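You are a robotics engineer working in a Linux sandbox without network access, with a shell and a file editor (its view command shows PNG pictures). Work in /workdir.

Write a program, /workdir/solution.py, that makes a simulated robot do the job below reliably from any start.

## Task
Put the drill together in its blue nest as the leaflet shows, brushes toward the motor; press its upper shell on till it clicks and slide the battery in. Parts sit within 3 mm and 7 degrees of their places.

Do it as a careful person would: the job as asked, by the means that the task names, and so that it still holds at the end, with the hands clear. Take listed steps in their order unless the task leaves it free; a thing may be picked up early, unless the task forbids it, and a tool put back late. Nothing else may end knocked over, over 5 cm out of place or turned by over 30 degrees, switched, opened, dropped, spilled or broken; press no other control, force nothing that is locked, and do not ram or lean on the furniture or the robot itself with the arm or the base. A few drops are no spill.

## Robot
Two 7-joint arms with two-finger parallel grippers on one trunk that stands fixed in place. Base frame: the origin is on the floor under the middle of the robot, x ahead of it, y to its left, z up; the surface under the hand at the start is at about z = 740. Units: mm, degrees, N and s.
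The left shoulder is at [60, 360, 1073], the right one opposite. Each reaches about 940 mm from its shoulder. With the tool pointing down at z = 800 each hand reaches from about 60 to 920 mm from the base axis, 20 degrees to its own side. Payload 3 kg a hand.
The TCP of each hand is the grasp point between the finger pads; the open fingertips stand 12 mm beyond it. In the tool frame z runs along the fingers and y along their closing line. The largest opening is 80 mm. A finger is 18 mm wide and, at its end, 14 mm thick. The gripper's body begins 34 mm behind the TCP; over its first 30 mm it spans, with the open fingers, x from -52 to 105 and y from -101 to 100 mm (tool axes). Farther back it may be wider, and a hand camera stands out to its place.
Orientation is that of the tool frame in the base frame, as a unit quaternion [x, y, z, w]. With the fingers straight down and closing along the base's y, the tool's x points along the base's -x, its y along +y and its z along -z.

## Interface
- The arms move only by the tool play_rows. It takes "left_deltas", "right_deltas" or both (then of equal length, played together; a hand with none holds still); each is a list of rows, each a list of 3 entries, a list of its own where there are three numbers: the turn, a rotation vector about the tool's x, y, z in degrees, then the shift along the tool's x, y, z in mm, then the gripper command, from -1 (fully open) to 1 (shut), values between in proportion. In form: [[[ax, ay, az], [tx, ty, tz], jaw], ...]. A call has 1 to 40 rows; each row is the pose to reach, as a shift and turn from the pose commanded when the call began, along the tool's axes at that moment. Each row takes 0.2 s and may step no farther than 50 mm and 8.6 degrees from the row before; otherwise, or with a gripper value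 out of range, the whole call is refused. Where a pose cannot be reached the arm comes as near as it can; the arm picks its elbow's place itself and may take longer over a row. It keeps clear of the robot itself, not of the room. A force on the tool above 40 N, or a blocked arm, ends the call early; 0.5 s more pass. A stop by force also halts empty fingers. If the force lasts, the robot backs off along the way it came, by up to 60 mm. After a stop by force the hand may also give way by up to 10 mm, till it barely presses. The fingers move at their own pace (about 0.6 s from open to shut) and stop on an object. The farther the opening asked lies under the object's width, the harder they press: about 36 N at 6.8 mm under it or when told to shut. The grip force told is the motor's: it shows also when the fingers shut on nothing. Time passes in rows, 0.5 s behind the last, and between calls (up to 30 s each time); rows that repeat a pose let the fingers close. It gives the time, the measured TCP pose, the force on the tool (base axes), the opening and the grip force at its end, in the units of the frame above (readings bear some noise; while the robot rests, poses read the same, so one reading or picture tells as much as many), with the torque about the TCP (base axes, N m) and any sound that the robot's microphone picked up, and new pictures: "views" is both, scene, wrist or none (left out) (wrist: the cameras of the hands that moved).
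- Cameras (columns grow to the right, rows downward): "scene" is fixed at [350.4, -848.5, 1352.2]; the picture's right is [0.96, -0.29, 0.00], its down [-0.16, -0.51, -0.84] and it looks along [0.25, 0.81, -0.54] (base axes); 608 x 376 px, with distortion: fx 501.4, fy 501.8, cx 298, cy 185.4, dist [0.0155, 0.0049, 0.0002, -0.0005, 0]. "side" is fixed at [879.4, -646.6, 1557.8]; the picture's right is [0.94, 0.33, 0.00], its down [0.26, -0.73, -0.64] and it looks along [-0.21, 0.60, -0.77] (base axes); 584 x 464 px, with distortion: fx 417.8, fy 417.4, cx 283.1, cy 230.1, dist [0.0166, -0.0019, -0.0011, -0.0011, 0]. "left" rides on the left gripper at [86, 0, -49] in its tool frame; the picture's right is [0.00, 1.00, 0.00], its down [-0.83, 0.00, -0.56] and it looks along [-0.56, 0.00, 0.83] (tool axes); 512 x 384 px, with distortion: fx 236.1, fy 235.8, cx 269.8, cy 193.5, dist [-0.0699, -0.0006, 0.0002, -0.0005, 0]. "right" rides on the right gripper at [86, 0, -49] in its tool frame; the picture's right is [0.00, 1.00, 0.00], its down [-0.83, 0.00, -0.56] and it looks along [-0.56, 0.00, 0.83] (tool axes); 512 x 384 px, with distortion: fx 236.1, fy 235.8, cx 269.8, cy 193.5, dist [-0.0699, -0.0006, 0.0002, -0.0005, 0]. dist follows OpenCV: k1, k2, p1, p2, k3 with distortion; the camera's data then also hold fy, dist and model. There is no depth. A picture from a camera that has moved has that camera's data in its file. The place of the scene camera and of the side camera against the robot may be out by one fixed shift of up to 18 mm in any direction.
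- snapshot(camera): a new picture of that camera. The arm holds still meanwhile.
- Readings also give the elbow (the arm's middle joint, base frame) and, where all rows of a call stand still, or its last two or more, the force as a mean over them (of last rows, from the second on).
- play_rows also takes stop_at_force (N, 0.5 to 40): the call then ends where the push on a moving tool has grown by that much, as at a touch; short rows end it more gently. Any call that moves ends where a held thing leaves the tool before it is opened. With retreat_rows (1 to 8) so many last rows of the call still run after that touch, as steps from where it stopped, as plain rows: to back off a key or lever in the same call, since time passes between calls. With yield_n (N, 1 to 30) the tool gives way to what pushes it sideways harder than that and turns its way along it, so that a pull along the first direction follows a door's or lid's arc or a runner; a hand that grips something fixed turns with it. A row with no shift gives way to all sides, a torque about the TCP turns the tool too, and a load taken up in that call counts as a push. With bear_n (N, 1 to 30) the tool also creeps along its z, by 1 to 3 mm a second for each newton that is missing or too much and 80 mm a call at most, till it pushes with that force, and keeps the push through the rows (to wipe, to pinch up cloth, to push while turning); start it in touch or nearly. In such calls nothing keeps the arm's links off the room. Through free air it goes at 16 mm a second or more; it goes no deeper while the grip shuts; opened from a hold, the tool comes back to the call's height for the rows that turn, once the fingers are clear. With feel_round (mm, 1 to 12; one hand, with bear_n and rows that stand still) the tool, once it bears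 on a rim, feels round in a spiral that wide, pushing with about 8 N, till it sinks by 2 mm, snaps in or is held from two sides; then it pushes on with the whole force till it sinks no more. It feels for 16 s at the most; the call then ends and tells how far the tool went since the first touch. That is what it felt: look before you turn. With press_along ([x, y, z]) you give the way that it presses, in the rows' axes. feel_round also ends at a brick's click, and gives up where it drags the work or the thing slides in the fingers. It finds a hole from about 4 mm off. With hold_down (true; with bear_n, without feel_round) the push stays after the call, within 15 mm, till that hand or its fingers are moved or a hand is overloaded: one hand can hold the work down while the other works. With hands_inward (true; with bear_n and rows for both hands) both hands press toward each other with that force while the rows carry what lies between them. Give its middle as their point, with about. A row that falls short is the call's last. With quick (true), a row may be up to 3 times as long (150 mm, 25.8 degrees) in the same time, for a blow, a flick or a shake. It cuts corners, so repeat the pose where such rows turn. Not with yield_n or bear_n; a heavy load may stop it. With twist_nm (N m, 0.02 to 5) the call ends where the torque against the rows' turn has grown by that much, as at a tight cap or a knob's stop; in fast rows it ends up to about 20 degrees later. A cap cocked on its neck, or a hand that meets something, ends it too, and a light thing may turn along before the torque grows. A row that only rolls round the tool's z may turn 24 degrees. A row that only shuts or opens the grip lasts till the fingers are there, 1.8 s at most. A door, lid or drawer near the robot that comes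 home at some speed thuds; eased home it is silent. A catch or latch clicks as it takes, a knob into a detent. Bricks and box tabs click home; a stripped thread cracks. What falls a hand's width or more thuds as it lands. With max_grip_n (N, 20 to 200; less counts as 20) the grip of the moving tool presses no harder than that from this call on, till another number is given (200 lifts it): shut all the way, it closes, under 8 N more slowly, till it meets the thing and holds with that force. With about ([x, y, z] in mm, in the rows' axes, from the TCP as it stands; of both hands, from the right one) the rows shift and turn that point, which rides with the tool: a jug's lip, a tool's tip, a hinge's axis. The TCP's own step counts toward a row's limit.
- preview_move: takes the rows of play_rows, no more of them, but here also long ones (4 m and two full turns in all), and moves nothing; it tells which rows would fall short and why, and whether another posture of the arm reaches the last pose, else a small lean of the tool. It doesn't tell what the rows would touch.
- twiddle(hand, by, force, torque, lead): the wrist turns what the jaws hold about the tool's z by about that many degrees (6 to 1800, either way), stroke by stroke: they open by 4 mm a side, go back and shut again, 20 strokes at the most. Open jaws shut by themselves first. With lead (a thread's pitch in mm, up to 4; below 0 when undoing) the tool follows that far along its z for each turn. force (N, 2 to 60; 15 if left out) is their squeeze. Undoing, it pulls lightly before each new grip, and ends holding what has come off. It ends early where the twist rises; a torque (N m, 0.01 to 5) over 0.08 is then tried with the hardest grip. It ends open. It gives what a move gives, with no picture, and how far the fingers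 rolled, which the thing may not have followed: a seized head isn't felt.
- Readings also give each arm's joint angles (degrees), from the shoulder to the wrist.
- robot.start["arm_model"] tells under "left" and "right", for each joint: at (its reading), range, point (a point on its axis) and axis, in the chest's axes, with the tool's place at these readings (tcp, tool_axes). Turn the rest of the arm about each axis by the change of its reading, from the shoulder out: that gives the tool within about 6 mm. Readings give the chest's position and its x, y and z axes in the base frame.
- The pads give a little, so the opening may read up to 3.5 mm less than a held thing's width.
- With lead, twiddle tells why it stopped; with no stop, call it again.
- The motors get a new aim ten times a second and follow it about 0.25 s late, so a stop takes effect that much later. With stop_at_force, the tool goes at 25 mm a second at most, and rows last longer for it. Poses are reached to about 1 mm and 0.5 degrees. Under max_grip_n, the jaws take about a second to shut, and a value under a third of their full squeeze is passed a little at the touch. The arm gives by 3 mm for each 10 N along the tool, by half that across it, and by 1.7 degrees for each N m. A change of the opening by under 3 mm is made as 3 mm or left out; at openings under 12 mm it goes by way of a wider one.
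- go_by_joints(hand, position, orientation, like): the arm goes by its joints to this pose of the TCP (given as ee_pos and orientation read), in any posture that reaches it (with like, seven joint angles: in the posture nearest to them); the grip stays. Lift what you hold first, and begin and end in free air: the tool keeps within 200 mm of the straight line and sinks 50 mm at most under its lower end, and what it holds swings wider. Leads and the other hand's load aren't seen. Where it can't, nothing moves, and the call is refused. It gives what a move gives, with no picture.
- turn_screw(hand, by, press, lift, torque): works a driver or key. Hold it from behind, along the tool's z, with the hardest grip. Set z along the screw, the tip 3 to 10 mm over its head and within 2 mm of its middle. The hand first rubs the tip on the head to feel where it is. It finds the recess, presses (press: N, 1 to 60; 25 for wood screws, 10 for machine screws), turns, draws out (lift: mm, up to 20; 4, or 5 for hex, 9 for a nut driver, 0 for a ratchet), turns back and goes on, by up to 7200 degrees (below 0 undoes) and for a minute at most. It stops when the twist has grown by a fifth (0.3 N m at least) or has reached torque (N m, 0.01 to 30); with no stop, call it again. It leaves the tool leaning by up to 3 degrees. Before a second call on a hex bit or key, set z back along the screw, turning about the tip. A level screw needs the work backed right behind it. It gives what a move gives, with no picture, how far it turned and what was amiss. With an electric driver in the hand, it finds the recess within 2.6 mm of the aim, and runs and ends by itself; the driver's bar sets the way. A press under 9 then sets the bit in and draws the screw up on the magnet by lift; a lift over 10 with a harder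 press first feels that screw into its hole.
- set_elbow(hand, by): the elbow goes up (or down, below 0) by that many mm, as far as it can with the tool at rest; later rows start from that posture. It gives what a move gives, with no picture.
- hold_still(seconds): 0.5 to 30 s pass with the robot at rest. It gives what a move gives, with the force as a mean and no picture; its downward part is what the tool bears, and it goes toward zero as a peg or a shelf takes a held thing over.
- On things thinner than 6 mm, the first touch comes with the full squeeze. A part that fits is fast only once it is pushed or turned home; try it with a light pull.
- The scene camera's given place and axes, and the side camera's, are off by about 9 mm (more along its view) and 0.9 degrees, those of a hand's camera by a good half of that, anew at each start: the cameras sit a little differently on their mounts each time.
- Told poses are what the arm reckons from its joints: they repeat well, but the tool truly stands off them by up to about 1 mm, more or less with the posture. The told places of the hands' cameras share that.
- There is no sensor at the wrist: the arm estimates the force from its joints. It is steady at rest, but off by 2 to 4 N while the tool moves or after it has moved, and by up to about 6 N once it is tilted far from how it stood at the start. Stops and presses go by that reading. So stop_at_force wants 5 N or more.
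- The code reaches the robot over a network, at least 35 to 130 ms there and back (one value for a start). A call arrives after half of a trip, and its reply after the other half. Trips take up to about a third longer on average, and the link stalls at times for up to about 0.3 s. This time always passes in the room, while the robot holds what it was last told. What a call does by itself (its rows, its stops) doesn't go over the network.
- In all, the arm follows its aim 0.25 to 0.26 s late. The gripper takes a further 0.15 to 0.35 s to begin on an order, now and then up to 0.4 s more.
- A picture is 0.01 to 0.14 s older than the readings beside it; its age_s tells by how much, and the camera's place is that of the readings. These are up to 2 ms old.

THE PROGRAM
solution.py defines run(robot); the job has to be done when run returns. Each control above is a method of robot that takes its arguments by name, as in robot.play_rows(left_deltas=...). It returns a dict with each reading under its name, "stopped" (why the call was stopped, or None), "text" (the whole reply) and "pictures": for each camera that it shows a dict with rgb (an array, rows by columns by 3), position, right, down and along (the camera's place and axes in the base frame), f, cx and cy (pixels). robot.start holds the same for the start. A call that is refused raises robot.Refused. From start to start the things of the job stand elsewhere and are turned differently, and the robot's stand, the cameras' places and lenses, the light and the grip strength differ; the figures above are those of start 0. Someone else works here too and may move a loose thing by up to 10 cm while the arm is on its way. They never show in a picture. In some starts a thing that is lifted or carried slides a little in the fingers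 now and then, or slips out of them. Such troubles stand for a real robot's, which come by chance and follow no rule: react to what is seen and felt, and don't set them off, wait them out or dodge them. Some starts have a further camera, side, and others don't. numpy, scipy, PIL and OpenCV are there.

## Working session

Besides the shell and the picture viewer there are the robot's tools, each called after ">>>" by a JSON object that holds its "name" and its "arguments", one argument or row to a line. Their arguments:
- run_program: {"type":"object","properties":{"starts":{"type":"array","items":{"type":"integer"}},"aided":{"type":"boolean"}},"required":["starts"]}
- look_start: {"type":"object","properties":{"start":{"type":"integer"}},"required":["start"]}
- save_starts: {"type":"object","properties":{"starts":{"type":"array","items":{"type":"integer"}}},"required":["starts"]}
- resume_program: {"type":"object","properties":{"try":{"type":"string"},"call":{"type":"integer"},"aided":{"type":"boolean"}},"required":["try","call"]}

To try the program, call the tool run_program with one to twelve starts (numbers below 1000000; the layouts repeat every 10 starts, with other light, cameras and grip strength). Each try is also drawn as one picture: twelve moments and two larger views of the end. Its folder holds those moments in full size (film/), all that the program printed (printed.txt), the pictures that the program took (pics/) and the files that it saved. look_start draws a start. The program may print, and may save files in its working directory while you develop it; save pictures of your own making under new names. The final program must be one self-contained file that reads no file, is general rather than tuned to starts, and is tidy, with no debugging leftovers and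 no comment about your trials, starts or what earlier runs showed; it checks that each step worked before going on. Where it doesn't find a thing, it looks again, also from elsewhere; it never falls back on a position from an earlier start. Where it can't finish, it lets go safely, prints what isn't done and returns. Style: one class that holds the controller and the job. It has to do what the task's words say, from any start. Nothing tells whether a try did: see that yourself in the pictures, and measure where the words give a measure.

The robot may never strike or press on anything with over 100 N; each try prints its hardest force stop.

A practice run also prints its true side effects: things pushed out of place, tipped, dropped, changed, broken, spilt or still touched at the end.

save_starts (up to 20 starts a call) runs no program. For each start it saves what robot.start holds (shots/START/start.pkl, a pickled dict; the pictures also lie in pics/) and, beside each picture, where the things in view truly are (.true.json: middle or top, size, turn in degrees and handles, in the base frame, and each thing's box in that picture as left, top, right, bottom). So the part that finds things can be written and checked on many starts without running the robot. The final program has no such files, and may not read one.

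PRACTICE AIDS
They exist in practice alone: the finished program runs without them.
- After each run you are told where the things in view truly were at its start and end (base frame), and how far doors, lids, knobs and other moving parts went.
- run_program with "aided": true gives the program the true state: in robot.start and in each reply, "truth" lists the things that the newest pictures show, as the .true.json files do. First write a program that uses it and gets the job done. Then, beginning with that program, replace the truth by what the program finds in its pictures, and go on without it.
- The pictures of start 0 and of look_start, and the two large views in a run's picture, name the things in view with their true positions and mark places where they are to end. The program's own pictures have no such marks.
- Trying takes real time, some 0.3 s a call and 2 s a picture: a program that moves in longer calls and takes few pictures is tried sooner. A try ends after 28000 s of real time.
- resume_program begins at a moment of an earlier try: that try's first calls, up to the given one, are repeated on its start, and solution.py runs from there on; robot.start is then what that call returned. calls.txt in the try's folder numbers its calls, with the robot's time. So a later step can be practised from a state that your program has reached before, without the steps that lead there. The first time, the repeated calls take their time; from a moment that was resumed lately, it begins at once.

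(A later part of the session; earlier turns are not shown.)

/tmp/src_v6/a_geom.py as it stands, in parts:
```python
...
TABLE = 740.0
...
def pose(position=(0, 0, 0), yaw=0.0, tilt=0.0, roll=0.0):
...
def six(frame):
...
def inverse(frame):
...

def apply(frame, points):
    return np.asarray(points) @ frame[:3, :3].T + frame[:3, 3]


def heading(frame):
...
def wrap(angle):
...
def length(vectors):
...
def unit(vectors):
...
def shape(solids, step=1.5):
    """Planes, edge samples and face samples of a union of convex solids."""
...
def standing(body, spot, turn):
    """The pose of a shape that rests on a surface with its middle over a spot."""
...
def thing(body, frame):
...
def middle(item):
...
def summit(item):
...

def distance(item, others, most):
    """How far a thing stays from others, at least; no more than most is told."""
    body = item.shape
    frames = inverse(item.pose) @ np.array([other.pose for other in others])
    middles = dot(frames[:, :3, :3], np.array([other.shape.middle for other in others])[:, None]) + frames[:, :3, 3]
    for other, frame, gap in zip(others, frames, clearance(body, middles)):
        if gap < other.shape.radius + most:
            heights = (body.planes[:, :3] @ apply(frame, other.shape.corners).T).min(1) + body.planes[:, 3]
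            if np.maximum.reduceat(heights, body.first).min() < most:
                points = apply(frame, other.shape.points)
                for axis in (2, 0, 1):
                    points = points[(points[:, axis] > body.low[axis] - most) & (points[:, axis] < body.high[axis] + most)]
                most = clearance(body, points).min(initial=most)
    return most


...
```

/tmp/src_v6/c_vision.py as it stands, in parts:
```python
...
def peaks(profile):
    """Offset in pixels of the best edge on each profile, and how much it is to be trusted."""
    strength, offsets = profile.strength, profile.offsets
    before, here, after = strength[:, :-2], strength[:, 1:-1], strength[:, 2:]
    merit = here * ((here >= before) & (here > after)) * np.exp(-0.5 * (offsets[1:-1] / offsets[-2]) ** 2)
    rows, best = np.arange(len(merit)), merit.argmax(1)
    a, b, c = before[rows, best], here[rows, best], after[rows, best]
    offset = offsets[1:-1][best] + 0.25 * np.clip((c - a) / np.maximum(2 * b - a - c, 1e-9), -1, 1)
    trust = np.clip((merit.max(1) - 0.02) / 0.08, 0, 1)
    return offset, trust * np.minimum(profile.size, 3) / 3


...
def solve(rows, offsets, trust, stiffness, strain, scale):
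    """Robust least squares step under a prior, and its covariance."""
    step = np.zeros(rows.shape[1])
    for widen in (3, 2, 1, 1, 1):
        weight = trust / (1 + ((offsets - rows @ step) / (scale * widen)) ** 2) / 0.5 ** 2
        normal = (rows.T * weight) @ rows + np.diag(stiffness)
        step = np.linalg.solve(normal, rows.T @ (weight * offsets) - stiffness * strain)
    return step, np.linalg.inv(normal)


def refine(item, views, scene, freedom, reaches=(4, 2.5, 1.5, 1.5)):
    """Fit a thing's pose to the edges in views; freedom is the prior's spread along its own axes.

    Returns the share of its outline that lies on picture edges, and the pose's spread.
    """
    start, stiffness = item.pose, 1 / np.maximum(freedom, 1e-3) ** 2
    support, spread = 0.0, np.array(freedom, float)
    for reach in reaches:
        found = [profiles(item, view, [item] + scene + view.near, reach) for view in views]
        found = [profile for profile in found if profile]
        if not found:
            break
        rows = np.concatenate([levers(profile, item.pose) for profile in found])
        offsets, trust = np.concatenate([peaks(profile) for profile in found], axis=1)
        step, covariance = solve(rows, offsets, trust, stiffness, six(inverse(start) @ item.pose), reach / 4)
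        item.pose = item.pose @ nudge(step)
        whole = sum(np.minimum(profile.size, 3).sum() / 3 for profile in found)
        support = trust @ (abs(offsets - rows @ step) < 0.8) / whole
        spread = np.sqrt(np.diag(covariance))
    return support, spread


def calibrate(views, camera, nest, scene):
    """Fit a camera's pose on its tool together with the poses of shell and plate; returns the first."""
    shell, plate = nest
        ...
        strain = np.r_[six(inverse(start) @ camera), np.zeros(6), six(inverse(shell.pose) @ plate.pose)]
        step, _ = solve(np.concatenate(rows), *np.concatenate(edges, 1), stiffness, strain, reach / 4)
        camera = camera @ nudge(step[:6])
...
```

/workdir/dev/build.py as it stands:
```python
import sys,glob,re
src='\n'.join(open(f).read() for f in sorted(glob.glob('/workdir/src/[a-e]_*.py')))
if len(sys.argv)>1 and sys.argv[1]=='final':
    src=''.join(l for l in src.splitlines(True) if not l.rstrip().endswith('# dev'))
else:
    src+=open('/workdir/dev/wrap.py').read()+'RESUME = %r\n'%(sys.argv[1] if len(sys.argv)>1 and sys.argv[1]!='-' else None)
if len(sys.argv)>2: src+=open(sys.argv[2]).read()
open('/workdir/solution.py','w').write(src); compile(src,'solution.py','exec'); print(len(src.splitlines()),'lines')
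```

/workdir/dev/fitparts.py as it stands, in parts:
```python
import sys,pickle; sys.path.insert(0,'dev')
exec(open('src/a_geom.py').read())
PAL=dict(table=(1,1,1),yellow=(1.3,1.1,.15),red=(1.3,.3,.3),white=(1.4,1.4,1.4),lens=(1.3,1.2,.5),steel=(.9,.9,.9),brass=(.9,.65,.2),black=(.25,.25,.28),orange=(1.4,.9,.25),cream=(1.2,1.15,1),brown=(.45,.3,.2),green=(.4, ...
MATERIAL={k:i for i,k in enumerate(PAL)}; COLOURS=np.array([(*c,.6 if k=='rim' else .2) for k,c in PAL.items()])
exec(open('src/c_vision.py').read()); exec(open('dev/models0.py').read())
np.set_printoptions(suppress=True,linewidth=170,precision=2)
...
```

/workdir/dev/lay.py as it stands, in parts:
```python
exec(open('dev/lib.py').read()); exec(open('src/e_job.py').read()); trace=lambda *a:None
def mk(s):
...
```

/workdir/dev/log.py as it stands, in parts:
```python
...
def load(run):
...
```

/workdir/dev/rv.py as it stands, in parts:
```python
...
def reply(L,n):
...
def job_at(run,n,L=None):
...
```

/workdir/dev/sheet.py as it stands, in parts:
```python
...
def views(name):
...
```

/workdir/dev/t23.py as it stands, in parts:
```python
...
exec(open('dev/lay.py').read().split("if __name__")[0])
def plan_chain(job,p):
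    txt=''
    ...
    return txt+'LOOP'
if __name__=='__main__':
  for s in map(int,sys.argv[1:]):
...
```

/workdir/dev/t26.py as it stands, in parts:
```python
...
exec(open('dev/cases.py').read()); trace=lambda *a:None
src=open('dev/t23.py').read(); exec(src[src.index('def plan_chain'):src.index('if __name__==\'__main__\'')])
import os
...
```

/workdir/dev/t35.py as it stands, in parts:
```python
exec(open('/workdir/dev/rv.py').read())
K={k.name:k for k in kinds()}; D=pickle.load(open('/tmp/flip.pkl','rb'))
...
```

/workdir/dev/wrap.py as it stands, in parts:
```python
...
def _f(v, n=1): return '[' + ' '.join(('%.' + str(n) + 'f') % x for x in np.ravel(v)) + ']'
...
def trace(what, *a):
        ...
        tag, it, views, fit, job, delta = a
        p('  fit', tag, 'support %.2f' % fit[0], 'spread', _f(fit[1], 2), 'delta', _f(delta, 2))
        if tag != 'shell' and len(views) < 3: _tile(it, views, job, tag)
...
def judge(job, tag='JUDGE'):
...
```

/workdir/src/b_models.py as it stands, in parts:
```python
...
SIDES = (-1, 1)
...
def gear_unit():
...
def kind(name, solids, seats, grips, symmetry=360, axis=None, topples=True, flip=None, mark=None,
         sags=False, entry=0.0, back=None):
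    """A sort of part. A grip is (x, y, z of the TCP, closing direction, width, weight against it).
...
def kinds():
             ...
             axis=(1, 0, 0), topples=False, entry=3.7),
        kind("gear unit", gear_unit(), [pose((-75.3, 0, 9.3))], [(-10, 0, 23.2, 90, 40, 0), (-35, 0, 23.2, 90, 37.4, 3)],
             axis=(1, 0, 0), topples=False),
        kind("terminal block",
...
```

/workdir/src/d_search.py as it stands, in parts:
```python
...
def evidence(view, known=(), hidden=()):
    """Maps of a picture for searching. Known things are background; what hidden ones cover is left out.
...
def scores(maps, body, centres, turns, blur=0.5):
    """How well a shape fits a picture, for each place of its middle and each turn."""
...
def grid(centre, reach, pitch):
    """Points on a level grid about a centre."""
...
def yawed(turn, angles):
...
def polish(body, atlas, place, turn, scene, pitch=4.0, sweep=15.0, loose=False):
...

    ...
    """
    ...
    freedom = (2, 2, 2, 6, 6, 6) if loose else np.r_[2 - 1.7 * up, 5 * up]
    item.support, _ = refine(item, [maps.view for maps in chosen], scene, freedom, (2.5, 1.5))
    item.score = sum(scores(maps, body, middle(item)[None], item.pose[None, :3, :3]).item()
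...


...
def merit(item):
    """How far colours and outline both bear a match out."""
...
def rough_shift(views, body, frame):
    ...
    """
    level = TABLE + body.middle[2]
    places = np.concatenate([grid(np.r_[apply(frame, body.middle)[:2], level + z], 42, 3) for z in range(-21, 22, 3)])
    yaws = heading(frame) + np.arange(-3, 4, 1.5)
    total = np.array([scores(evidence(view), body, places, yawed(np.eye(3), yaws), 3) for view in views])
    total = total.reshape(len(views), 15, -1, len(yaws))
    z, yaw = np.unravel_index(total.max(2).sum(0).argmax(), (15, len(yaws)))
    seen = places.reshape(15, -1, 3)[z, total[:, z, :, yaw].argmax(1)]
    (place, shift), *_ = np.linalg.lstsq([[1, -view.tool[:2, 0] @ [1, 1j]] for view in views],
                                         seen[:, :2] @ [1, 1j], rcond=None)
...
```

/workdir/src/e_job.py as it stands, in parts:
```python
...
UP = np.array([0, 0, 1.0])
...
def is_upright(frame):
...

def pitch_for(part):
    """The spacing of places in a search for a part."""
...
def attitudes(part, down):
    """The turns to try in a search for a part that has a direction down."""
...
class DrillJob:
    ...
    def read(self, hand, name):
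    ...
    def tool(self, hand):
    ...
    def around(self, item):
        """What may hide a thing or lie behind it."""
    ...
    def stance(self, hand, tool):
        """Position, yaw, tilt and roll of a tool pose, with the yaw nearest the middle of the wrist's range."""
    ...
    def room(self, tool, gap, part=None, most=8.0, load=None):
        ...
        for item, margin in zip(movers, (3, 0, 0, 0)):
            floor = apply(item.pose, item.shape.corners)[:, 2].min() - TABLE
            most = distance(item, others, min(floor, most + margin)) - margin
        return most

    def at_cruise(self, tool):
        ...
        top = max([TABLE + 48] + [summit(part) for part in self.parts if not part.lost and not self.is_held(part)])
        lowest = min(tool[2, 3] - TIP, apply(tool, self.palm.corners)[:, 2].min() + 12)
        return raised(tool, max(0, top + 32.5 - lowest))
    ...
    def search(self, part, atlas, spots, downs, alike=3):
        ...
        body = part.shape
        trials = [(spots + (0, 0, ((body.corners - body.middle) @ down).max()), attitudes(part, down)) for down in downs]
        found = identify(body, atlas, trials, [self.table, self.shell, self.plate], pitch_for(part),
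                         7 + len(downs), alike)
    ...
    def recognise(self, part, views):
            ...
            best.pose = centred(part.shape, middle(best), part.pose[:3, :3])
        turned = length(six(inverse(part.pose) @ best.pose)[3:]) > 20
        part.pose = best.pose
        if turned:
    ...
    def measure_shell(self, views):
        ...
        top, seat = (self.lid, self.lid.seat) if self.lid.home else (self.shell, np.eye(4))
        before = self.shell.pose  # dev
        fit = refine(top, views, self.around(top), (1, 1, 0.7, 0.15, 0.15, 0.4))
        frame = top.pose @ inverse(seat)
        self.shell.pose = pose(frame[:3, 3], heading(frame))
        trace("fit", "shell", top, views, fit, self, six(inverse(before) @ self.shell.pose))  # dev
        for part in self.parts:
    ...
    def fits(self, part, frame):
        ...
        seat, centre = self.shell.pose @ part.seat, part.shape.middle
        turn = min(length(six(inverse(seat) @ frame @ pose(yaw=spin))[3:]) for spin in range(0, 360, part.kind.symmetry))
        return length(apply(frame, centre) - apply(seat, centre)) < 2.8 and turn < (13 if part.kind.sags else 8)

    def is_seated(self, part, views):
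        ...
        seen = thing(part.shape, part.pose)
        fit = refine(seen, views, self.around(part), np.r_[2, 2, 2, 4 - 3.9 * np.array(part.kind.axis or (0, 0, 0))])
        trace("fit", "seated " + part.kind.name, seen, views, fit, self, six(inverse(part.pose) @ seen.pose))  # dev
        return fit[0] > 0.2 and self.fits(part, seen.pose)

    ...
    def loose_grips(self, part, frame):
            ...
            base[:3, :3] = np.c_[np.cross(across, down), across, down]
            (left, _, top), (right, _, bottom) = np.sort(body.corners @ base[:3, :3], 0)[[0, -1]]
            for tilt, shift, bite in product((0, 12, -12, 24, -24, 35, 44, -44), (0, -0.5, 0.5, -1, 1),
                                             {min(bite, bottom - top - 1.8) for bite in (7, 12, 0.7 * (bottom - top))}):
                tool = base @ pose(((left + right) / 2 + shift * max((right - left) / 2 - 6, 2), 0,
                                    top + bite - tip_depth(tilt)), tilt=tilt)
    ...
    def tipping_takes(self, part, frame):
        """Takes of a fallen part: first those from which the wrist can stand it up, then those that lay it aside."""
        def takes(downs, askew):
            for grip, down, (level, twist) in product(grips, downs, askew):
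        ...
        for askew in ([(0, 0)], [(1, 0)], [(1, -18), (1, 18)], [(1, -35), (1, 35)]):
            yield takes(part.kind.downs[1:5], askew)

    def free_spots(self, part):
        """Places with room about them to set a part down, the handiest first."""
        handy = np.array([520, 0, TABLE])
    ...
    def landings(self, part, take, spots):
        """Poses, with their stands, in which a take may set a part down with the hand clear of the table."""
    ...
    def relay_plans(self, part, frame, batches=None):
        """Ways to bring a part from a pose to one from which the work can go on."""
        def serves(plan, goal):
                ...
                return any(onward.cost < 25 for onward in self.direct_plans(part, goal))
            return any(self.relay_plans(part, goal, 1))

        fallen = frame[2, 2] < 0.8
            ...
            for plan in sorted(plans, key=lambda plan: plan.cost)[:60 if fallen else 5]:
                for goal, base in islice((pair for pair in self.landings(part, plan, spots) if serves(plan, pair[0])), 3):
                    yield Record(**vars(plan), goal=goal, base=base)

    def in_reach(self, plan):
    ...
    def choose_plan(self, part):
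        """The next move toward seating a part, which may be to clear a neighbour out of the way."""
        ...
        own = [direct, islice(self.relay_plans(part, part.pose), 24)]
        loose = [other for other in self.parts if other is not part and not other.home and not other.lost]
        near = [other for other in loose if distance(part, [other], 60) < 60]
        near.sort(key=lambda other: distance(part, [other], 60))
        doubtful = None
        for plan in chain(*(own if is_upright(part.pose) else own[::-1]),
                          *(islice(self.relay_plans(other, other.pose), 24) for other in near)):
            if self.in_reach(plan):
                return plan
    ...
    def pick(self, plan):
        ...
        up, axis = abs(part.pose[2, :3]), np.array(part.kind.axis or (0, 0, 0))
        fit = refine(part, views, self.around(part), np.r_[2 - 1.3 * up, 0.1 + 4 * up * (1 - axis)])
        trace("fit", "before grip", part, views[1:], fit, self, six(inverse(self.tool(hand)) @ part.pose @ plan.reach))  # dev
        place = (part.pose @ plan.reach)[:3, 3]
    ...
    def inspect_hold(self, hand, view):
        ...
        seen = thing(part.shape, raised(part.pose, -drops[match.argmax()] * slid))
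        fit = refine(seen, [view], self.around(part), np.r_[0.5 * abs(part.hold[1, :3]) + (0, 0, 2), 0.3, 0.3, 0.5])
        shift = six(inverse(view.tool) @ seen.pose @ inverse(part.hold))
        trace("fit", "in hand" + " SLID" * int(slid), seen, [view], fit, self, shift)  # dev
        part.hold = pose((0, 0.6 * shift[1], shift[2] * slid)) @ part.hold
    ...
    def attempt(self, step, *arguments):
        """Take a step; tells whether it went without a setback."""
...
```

```bash
cd /workdir; export OMP_NUM_THREADS=1 OPENBLAS_NUM_THREADS=1
cat > /tmp/sub.py <<'E'
def sub(f,a,b):
    f='/workdir/src/'+f; s=open(f).read(); assert s.count(a)==1,(f,a,s.count(a)); open(f,'w').write(s.replace(a,b))
E
python3 - <<'E'
exec(open('/tmp/sub.py').read())
sub('e_job.py','''        """Takes of a fallen part: first those from which the wrist can stand it up, then those that lay it aside."""
''','''        """Takes of a fallen part: to stand it up, else to lay it aside, else to tip it off its head."""
''')
sub('e_job.py','''            yield takes(part.kind.downs[1:5], askew)
''','''            yield takes(part.kind.downs[1:5], askew)
        if is_head_down(frame):
            yield takes([unit(UP + side * way) for way in np.eye(3)[:2] for side in SIDES], [(0, 0)])
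''')
sub('e_job.py','''def pitch_for(part):''','''def is_head_down(frame):
    return frame[2, 2] < -0.65


def pitch_for(part):''')
sub('e_job.py','''            return any(self.relay_plans(part, goal, 1))
''','''            return is_head_down(goal) or any(self.relay_plans(part, goal, 1))
''')
sub('e_job.py','''        loose = [other for other in self.parts if other is not part and not other.home and not other.lost]
        near = [other for other in loose if distance(part, [other], 60) < 60]
        near.sort(key=lambda other: distance(part, [other], 60))
        doubtful = None
        for plan in chain(*(own if is_upright(part.pose) else own[::-1]),
                          *(islice(self.relay_plans(other, other.pose), 24) for other in near)):
''','''        near = [other for other in self.parts if other is not part and not other.home and not other.lost
                and summit(other) > bottom(part) + 3 and distance(part, [other], 60) < 60]
        near.sort(key=lambda other: distance(part, [other], 60))
        aside = (plan for other in near for plan in islice(self.relay_plans(other, other.pose), 24)
                 if distance(part, [thing(other.shape, plan.goal)], 60) >= 60)
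        doubtful = None
        for plan in chain(*(own if is_upright(part.pose) else own[::-1]), aside):
''')
sub('a_geom.py','''def distance(item''','''def bottom(item):
    return apply(item.pose, item.shape.corners)[:, 2].min()


def distance(item''')
sub('e_job.py','''            floor = apply(item.pose, item.shape.corners)[:, 2].min() - TABLE
            most = distance(item, others, min(floor, most + margin)) - margin
''','''            most = distance(item, others, min(bottom(item) - TABLE, most + margin)) - margin
''')
sub('e_job.py','''apply(tool, self.palm.corners)[:, 2].min() + 12)''','''bottom(thing(self.palm, tool)) + 12)''')
sub('e_job.py','''            (left, _, top), (right, _, bottom) = np.sort(body.corners @ base[:3, :3], 0)[[0, -1]]
            for tilt, shift, bite in product((0, 12, -12, 24, -24, 35, 44, -44), (0, -0.5, 0.5, -1, 1),
                                             {min(bite, bottom - top - 1.8) for bite in (7, 12, 0.7 * (bottom - top))}):
''','''            (left, _, top), (right, _, foot) = np.sort(body.corners @ base[:3, :3], 0)[[0, -1]]
            for tilt, shift, bite in product((0, 12, -12, 24, -24, 35, 44, -44), (0, -0.5, 0.5, -1, 1),
                                             {min(bite, foot - top - 1.8) for bite in (7, 12, 0.7 * (foot - top))}):
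''')
E
sed -n '/def plan_chain/,/if __name__/p' dev/t23.py
cat > dev/t36.py <<'E'
exec(open('/workdir/dev/rv.py').read()); trace=lambda *a:None
src=open('dev/t23.py').read(); exec(src[src.index('def plan_chain'):src.index('if __name__==\'__main__\'')])
L=log.load('032_start51')
for i in (0,3,4,5,6,9,10,11):
  for spot in ((569,-312,788),(480,-20,740))[i>0:]:
    job=job_at('032_start51',91,L); job.reading=reply(L,0); job.in_reach=lambda p:True; p=job.parts[i]
    p.pose=standing(p.shape,np.array(spot,float),pose(yaw=117,roll=180)[:3,:3]); p.lost=False; t=time.time()
    try: plan=job.choose_plan(p); print(p.kind.name,spot,plan.part.kind.name,plan.hand.name,job.stance(plan.hand,plan.start@plan.reach).round(),job.stance(plan.hand,plan.goal@plan.grip.tool).round(),plan.goal[2,:3],plan.base and plan.base.kind.name,'%.0fs'%(time.time()-t),flush=True)
    except RuntimeError as e: print(p.kind.name,e)
E
timeout 560 python3 dev/t36.py
```

```text
def plan_chain(job,p):
    txt=''
    for k in range(5):
        try: pl=job.choose_plan(p)
        except RuntimeError: return txt+'NONE'
        st=job.stance(pl.hand,pl.start@pl.reach); en=job.stance(pl.hand,pl.goal@pl.grip.tool)
        txt+=('' if pl.part is p else '['+pl.part.kind.name[:4]+']')+f"{pl.hand.name[0]}{pl.cost:.0f}"
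        if pl.final: return txt
        txt+=f"({st[4]:.0f}>{en[4]:.0f}{pl.base.kind.name[0] if pl.base else ''}{'' if is_upright(pl.goal) else '_'}) "; pl.part.pose=pl.goal
    return txt+'LOOP'
if __name__=='__main__':
brush holder (569, -312, 788) brush holder right [ 569. -312.  807.   27.    0.    0.] [ 567. -314.  806.   27.  -45.   -0.] [ 0.    0.71 -0.71] battery 22s
brush holder (480, -20, 740) brush holder right [480. -20. 759.  27.   0.   0.] [ 567. -314.  806.   27.  -45.   -0.] [ 0.    0.71 -0.71] battery 16s
reversing lever (480, -20, 740) reversing lever right [480. -20. 758.  27.   0.   0.] [ 567. -315.  805.   27.  -45.   -0.] [ 0.    0.71 -0.71] battery 20s
work light (480, -20, 740) work light left [479. -18. 759. -63. -12.   0.] [ 563. -309.  801. -198.   78.    0.] [1. 0. 0.] battery 5s
speed slide (480, -20, 740) speed slide left [479. -18. 759. -63. -12.   0.] [ 563. -309.  802. -198.   78.    0.] [1. 0. 0.] battery 4s
belt clip (480, -20, 740) belt clip right [480. -20. 758. 117.   0.   0.] [ 568. -306.  809.  117.   74.    0.] [-0.96  0.   -0.28] battery 3s
terminal block (480, -20, 740) terminal block left [480. -20. 762. -63. -12.   0.] [ 564. -310.  801. -198.   78.    0.] [1. 0. 0.] battery 3s
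control board (480, -20, 740) control board right [480. -20. 763. 117. -12.   0.] [ 568. -306.  801.  117.   78.   -0.] [-1. -0.  0.] battery 2s
capacitor (480, -20, 740) capacitor right [480. -20. 761.  27.   0.   0.] [ 568. -314.  807.   27.  -45.   -0.] [ 0.    0.71 -0.71] battery 17s
```

```bash
cd /workdir; export OMP_NUM_THREADS=1 OPENBLAS_NUM_THREADS=1
python3 - <<'E'
exec(open('/tmp/sub.py').read())
sub('e_job.py','''            return is_head_down(goal) or any(self.relay_plans(part, goal, 1))
''','''            if is_head_down(goal):
                return bottom(thing(part.shape, goal)) < TABLE + 1
            return any(self.relay_plans(part, goal, 1))
''')
E
sed -i 's/for i in (0,3,4,5,6,9,10,11)/for i in (0,3,11)/' dev/t36.py; timeout 560 python3 dev/t36.py; python3 dev/build.py - dev/exp_slip.py; grep -n "fit = \|15" src/d_search.py | head; awk 'length>120{print FILENAME": "FNR}' src/*.py
```

```text
brush holder (569, -312, 788) brush holder right [ 569. -312.  807.   27.    0.    0.] [484. -21. 756. -18.  45.   0.] [ 0.   -0.71 -0.71] None 23s
brush holder (480, -20, 740) brush holder left [ 480.  -20.  759. -153.    0.    0.] [ 479.  -24.  757. -108.   45.    0.] [ 0.    0.71 -0.71] None 17s
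reversing lever (480, -20, 740) reversing lever left [ 480.  -20.  758. -153.    0.    0.] [ 498.  -45.  757. -108.   45.    0.] [ 0.    0.71 -0.71] None 23s
capacitor (480, -20, 740) capacitor right [480. -20. 761.  27.   0.   0.] [498. -37. 759. 117.  45.   0.] [ 0.   -0.71 -0.71] None 19s
1953 lines
51:    level = cv2.medianBlur(np.clip(features[::4, ::4, 2] * 100 + 150, 100, 180).astype(np.uint8), 15)
52:    features[..., 2] -= cv2.resize((level.astype(np.float32) - 150) / 100, view.valid.shape[::-1])
60:    strength = np.clip((size - 0.012) / (1.4 * cv2.blur(size, (7, 7)) + 0.015), 0, 1)
100:        item, eye = thing(body, np.eye(4)), body.middle + way * (150 + 2 * body.radius)
176:def polish(body, atlas, place, turn, scene, pitch=4.0, sweep=15.0, loose=False):
257:    total = total.reshape(len(views), 15, -1, len(yaws))
258:    z, yaw = np.unravel_index(total.max(2).sum(0).argmax(), (15, len(yaws)))
259:    seen = places.reshape(15, -1, 3)[z, total[:, z, :, yaw].argmax(1)]
274:        total += (np.clip(5 * (margin - beyond), -1, 1) * (margin > -0.15) * maps.free.ravel()[index].all(2)).mean(1)
src/a_geom.py: 213
src/b_models.py: 157
src/e_job.py: 384
src/e_job.py: 495
src/e_job.py: 641
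src/e_job.py: 650
src/e_job.py: 688
```

```bash
cd /workdir; export OMP_NUM_THREADS=1 OPENBLAS_NUM_THREADS=1
python3 - <<'E'
exec(open('/tmp/sub.py').read())
sub('a_geom.py','''                for axis in (2, 0, 1):
                    points = points[(points[:, axis] > body.low[axis] - most) & (points[:, axis] < body.high[axis] + most)]
''','''                for i in (2, 0, 1):
                    points = points[(points[:, i] > body.low[i] - most) & (points[:, i] < body.high[i] + most)]
''')
sub('b_models.py','''        kind("gear unit", gear_unit(), [pose((-75.3, 0, 9.3))], [(-10, 0, 23.2, 90, 40, 0), (-35, 0, 23.2, 90, 37.4, 3)],
             axis=(1, 0, 0), topples=False),''','''        kind("gear unit", gear_unit(), [pose((-75.3, 0, 9.3))],
             [(-10, 0, 23.2, 90, 40, 0), (-35, 0, 23.2, 90, 37.4, 3)], axis=(1, 0, 0), topples=False),''')
sub('e_job.py','''        trials = [(spots + (0, 0, ((body.corners - body.middle) @ down).max()), attitudes(part, down)) for down in downs]
''','''        trials = [(spots + UP * ((body.corners - body.middle) @ down).max(), attitudes(part, down)) for down in downs]
''')
sub('e_job.py','''        turn = min(length(six(inverse(seat) @ frame @ pose(yaw=spin))[3:]) for spin in range(0, 360, part.kind.symmetry))
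''','''        turn = min(angle_between(seat, frame @ pose(yaw=spin)) for spin in range(0, 360, part.kind.symmetry))
''')
sub('e_job.py','''        turned = length(six(inverse(part.pose) @ best.pose)[3:]) > 20
''','''        turned = angle_between(part.pose, best.pose) > 20
''')
sub('a_geom.py','''def apply(frame, points):''','''def angle_between(one, other):
    return length(six(inverse(one) @ other)[3:])


def apply(frame, points):''')
sub('e_job.py','''                for goal, base in islice((pair for pair in self.landings(part, plan, spots) if serves(plan, pair[0])), 3):
                    yield Record(**vars(plan), goal=goal, base=base)
''','''                yield from islice((Record(**vars(plan), goal=goal, base=base)
                                   for goal, base in self.landings(part, plan, spots) if serves(plan, goal)), 3)
''')
sub('d_search.py','''    level = TABLE + body.middle[2]
    places = np.concatenate([grid(np.r_[apply(frame, body.middle)[:2], level + z], 42, 3) for z in range(-21, 22, 3)])
    yaws = heading(frame) + np.arange(-3, 4, 1.5)
    total = np.array([scores(evidence(view), body, places, yawed(np.eye(3), yaws), 3) for view in views])
    total = total.reshape(len(views), 15, -1, len(yaws))
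    z, yaw = np.unravel_index(total.max(2).sum(0).argmax(), (15, len(yaws)))
    seen = places.reshape(15, -1, 3)[z, total[:, z, :, yaw].argmax(1)]
''','''    level, yaws = TABLE + body.middle[2], heading(frame) + np.arange(-3, 4, 1.5)
    layers = np.array([grid(np.r_[apply(frame, body.middle)[:2], level + z], 42, 3) for z in range(-21, 22, 3)])
    total = np.array([scores(evidence(view), body, layers.reshape(-1, 3), yawed(np.eye(3), yaws), 3) for view in views])
    total = total.reshape(len(views), len(layers), -1, len(yaws))
    z, yaw = np.unravel_index(total.max(2).sum(0).argmax(), (len(layers), len(yaws)))
    seen = layers[z, total[:, z, :, yaw].argmax(1)]
''')
# unused fit results
sub('e_job.py','''        before = self.shell.pose  # dev
        fit = refine(top, views''','''        before = self.shell.pose  # dev
        refine(top, views''')
sub('e_job.py','''        fit = refine(part, views, self.around(part), np.r_[2 - 1.3''','''        refine(part, views, self.around(part), np.r_[2 - 1.3''')
sub('e_job.py','''        fit = refine(seen, [view], self.around(part)''','''        refine(seen, [view], self.around(part)''')
sub('e_job.py','''        fit = refine(seen, views, self.around(part), np.r_[2, 2, 2, 4 - 3.9 * np.array(part.kind.axis or (0, 0, 0))])
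''','''        support = refine(seen, views, self.around(part), np.r_[2, 2, 2, 4 - 3.9 * np.array(part.kind.axis or [0] * 3)])
''')
sub('e_job.py','return fit[0] > 0.2 and','return support > 0.2 and')
sub('e_job.py','"shell", top, views, fit,','"shell", top, views, 0,')
sub('e_job.py','"before grip", part, views[1:], fit,','"before grip", part, views[1:], 0,')
sub('e_job.py','seen, [view], fit, self','seen, [view], 0, self')
sub('e_job.py','seen, views, fit, self','seen, views, support, self')
sub('e_job.py','support, _ = refine(','support = refine(')
sub('d_search.py','item.support, _ = refine(','item.support = refine(')
sub('c_vision.py','''    """Robust least squares step under a prior, and its covariance."""''','''    """Robust least squares step under a prior."""''')
sub('c_vision.py','''    return step, np.linalg.inv(normal)
''','''    return step
''')
sub('c_vision.py','''    Returns the share of its outline that lies on picture edges, and the pose's spread.
    """
    start, stiffness = item.pose, 1 / np.maximum(freedom, 1e-3) ** 2
    support, spread = 0.0, np.array(freedom, float)
''','''    Returns the share of its outline that lies on picture edges.
    """
    start, stiffness, support = item.pose, 1 / np.maximum(freedom, 1e-3) ** 2, 0.0
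''')
sub('c_vision.py','step, covariance = solve','step = solve')
sub('c_vision.py','''        spread = np.sqrt(np.diag(covariance))
    return support, spread
''','''    return support
''')
sub('c_vision.py','step, _ = solve','step = solve')
sub('c_vision.py','''    merit = here * ((here >= before) & (here > after)) * np.exp(-0.5 * (offsets[1:-1] / offsets[-2]) ** 2)
    rows, best = np.arange(len(merit)), merit.argmax(1)''','''    height = here * ((here >= before) & (here > after)) * np.exp(-0.5 * (offsets[1:-1] / offsets[-2]) ** 2)
    rows, best = np.arange(len(height)), height.argmax(1)''')
sub('c_vision.py','np.clip((merit.max(1) - 0.02)','np.clip((height.max(1) - 0.02)')
s=open('dev/wrap.py').read(); s=s.replace("""'support %.2f' % fit[0], 'spread', _f(fit[1], 2), 'delta'""","""'support %.2f' % fit, 'delta'"""); open('dev/wrap.py','w').write(s)
E
grep -n "refine(" src/*.py | cut -c1-150
python3 dev/build.py final; awk 'length>120{print FILENAME": "FNR": "$0}' solution.py; python3 -m pyflakes solution.py 2>&1 | head
cat > dev/exp_head.py <<'E'
def experiment(job):
    job.reading = job.robot.start
    for h in job.hands: h.aim = job.tool(h); h.gap = 80.0
    p = job.parts[0]; p.pose = pose((569, -312, 812), roll=180); p.lost = True
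    while not p.home and p.tries < 14:
        p.tries += 1; job.attempt(job.advance, p)
    print('The drill brush home', p.home); judge(job)
E
ls runs/032_start51/state*; python3 dev/build.py /workdir/runs/032_start51/state_045.pkl dev/exp_head.py
```

```text
src/c_vision.py:136:def refine(item, views, scene, freedom, reaches=(4, 2.5, 1.5, 1.5)):
src/d_search.py:194:    item.support = refine(item, [maps.view for maps in chosen], scene, freedom, (2.5, 1.5))
src/e_job.py:329:        support = refine(self.shell, turned, [self.table, self.plate], np.zeros(6), (1.5,))
src/e_job.py:484:        refine(top, views, self.around(top), (1, 1, 0.7, 0.15, 0.15, 0.4))
src/e_job.py:502:        support = refine(seen, views, self.around(part), np.r_[2, 2, 2, 4 - 3.9 * np.array(part.kind.axis or [0] * 3)])
src/e_job.py:687:        refine(part, views, self.around(part), np.r_[2 - 1.3 * up, 0.1 + 4 * up * (1 - axis)])
src/e_job.py:709:        refine(seen, [view], self.around(part), np.r_[0.5 * abs(part.hold[1, :3]) + (0, 0, 2), 0.3, 0.3, 0.5])
1810 lines
python3.13: No module named pyflakes
runs/032_start51/state_043.pkl
runs/032_start51/state_210.pkl
1942 lines
```

```bash
cd /workdir; python3 dev/build.py /workdir/runs/032_start51/state_043.pkl dev/exp_head.py; sed -n 88,94p runs/032_start51/calls.txt | cut -c1-150
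```

```text
1942 lines
88 282.2 s play_rows
89 289.4 s play_rows
90 293.8 s play_rows
91 298.9 s play_rows
92 329.0 s preview_move
93 336.2 s play_rows
94 338.1 s play_rows
```

>>> {"name": "resume_program", "arguments": {
  "try": "032_start51",
  "call": 91,
  "aided": true
}}

```text
start 51: the program ran to its end; ended at 736 s after 109 calls; force stops 0; side effects: none; picture: runs/033_start51/film.png
truly, at the start (base frame, mm): gear unit with chuck middle [812.0, 172.0, 760.0], turned 37.0 degrees; drill motor middle [854.0, -47.0, 758.0], turned -84.0 degrees; brass brush holder middle [658.0, 97.0, 752.0], turned 88.0 degrees; brass brush holder middle [714.0, 54.0, 752.0], turned 149.0 degrees; dust filter middle [419.0, 7.0, 753.0], turned 9.0 degrees; red speed slide middle [522.0, 23.0, 751.0], turned -19.0 degrees; white work light middle [833.0, -127.0, 751.0], turned 156.0 degrees; yellow reversing lever middle [423.0, -46.0, 751.0], turned 20.0 degrees; belt clip middle [458.0, -222.0, 751.0], turned -54.0 degrees; trigger switch middle [615.0, 120.0, 756.0], turned -88.0 degrees; blue capacitor middle [724.0, 109.0, 755.0], turned 88.0 degrees; green control board middle [833.0, 86.0, 756.0], turned 57.0 degrees; grey terminal block middle [767.0, 78.0, 755.0], turned 39.0 degrees; drill battery middle [558.0, -303.0, 764.0], turned 57.0 degrees; upper drill shell middle [762.0, -393.0, 752.0], turned 96.0 degrees; lower drill shell middle [687.0, -134.0, 758.0], turned -90.0 degrees
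truly, at the end (base frame, mm): gear unit with chuck middle [812.0, 172.0, 760.0], turned 37.0 degrees; drill motor middle [854.0, -47.0, 758.0], turned -84.0 degrees; brass brush holder middle [734.0, -175.0, 770.0], turned -89.0 degrees; brass brush holder middle [714.0, 54.0, 752.0], turned 149.0 degrees; dust filter middle [419.0, 7.0, 753.0], turned 9.0 degrees; red speed slide middle [522.0, 23.0, 751.0], turned -19.0 degrees; white work light middle [833.0, -127.0, 751.0], turned 156.0 degrees; yellow reversing lever middle [423.0, -46.0, 751.0], turned 20.0 degrees; belt clip middle [458.0, -222.0, 751.0], turned -54.0 degrees; trigger switch middle [615.0, 120.0, 756.0], turned -88.0 degrees; blue capacitor middle [724.0, 109.0, 755.0], turned 88.0 degrees; green control board middle [833.0, 86.0, 756.0], turned 57.0 degrees; grey terminal block middle [767.0, 78.0, 755.0], turned 39.0 degrees; drill battery middle [558.0, -303.0, 764.0], turned 57.0 degrees; upper drill shell middle [762.0, -393.0, 752.0], turned 96.0 degrees; lower drill shell middle [686.0, -134.0, 758.0], turned -90.0 degrees
The drill brush home True
cpu 189 real 382 robot 736 calls 152
```

```bash
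cd /workdir; grep -E "PLAN|Setback|EXAMINED|JUDGE" runs/033_start51/trace.txt | cut -c1-190; python3 dev/build.py - dev/exp_slip.py
```

```text
#47 EXAMINED brush holder [570 -312 800] up [0.00 0.00 -1.00] yaw -62 score 0.29 truth [([569.0, -312.0, 800.0], -62.0, 180), ([714.0, 54.0, 752.0], 149.0, 0)] cpu 20
#59 EXAMINED brush holder [569 -312 800] up [-0.00 0.00 -1.00] yaw -62 score 0.28 truth [([569.0, -312.0, 800.0], -62.0, 180), ([714.0, 54.0, 752.0], 149.0, 0)] cpu 43
#91 EXAMINED brush holder [569 -313 800] up [0.00 0.00 -1.00] yaw -62 score 0.30 truth [([569.0, -312.0, 800.0], -62.0, 180), ([714.0, 54.0, 752.0], 149.0, 0)] cpu 90
#95 EXAMINED brush holder [599 -567 746] up [-1.00 -0.00 -0.00] yaw -132 score 0.08 truth [([569.0, -312.0, 800.0], -62.0, 180), ([714.0, 54.0, 752.0], 149.0, 0)] cpu 126
#96 PLAN brush holder right cost 7 at [570 -312 806 28 0 -0] w 12 25  to [485 -21 757 -17 45 0] cpu 148 t 533
#111 EXAMINED brush holder [488 -21 747] up [-0.00 1.00 0.00] yaw -106 score 0.79 truth [([488.0, -20.0, 747.0], -107.0, 90), ([714.0, 54.0, 752.0], 149.0, 0)] cpu 164
#114 PLAN brush holder right cost 14 at [485 -20 757 -16 -12 0] w 12 25 battery to [566 -303 803 119 78 0] cpu 165 t 627
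#133 EXAMINED brush holder [572 -315 800] up [-0.00 -0.00 1.00] yaw 27 score 0.31 truth [([572.0, -314.0, 800.0], 28.0, 0), ([714.0, 54.0, 752.0], 149.0, 0)] cpu 185
#134 PLAN brush holder right cost 1 at [572 -316 814 117 0 0] w 12 25   cpu 186 t 687
JUDGE brush h [0.1 0.5 -0.0] y1 t0 | brush h [-228.9 -19.7 -18.1] y-121 t0
1954 lines
```

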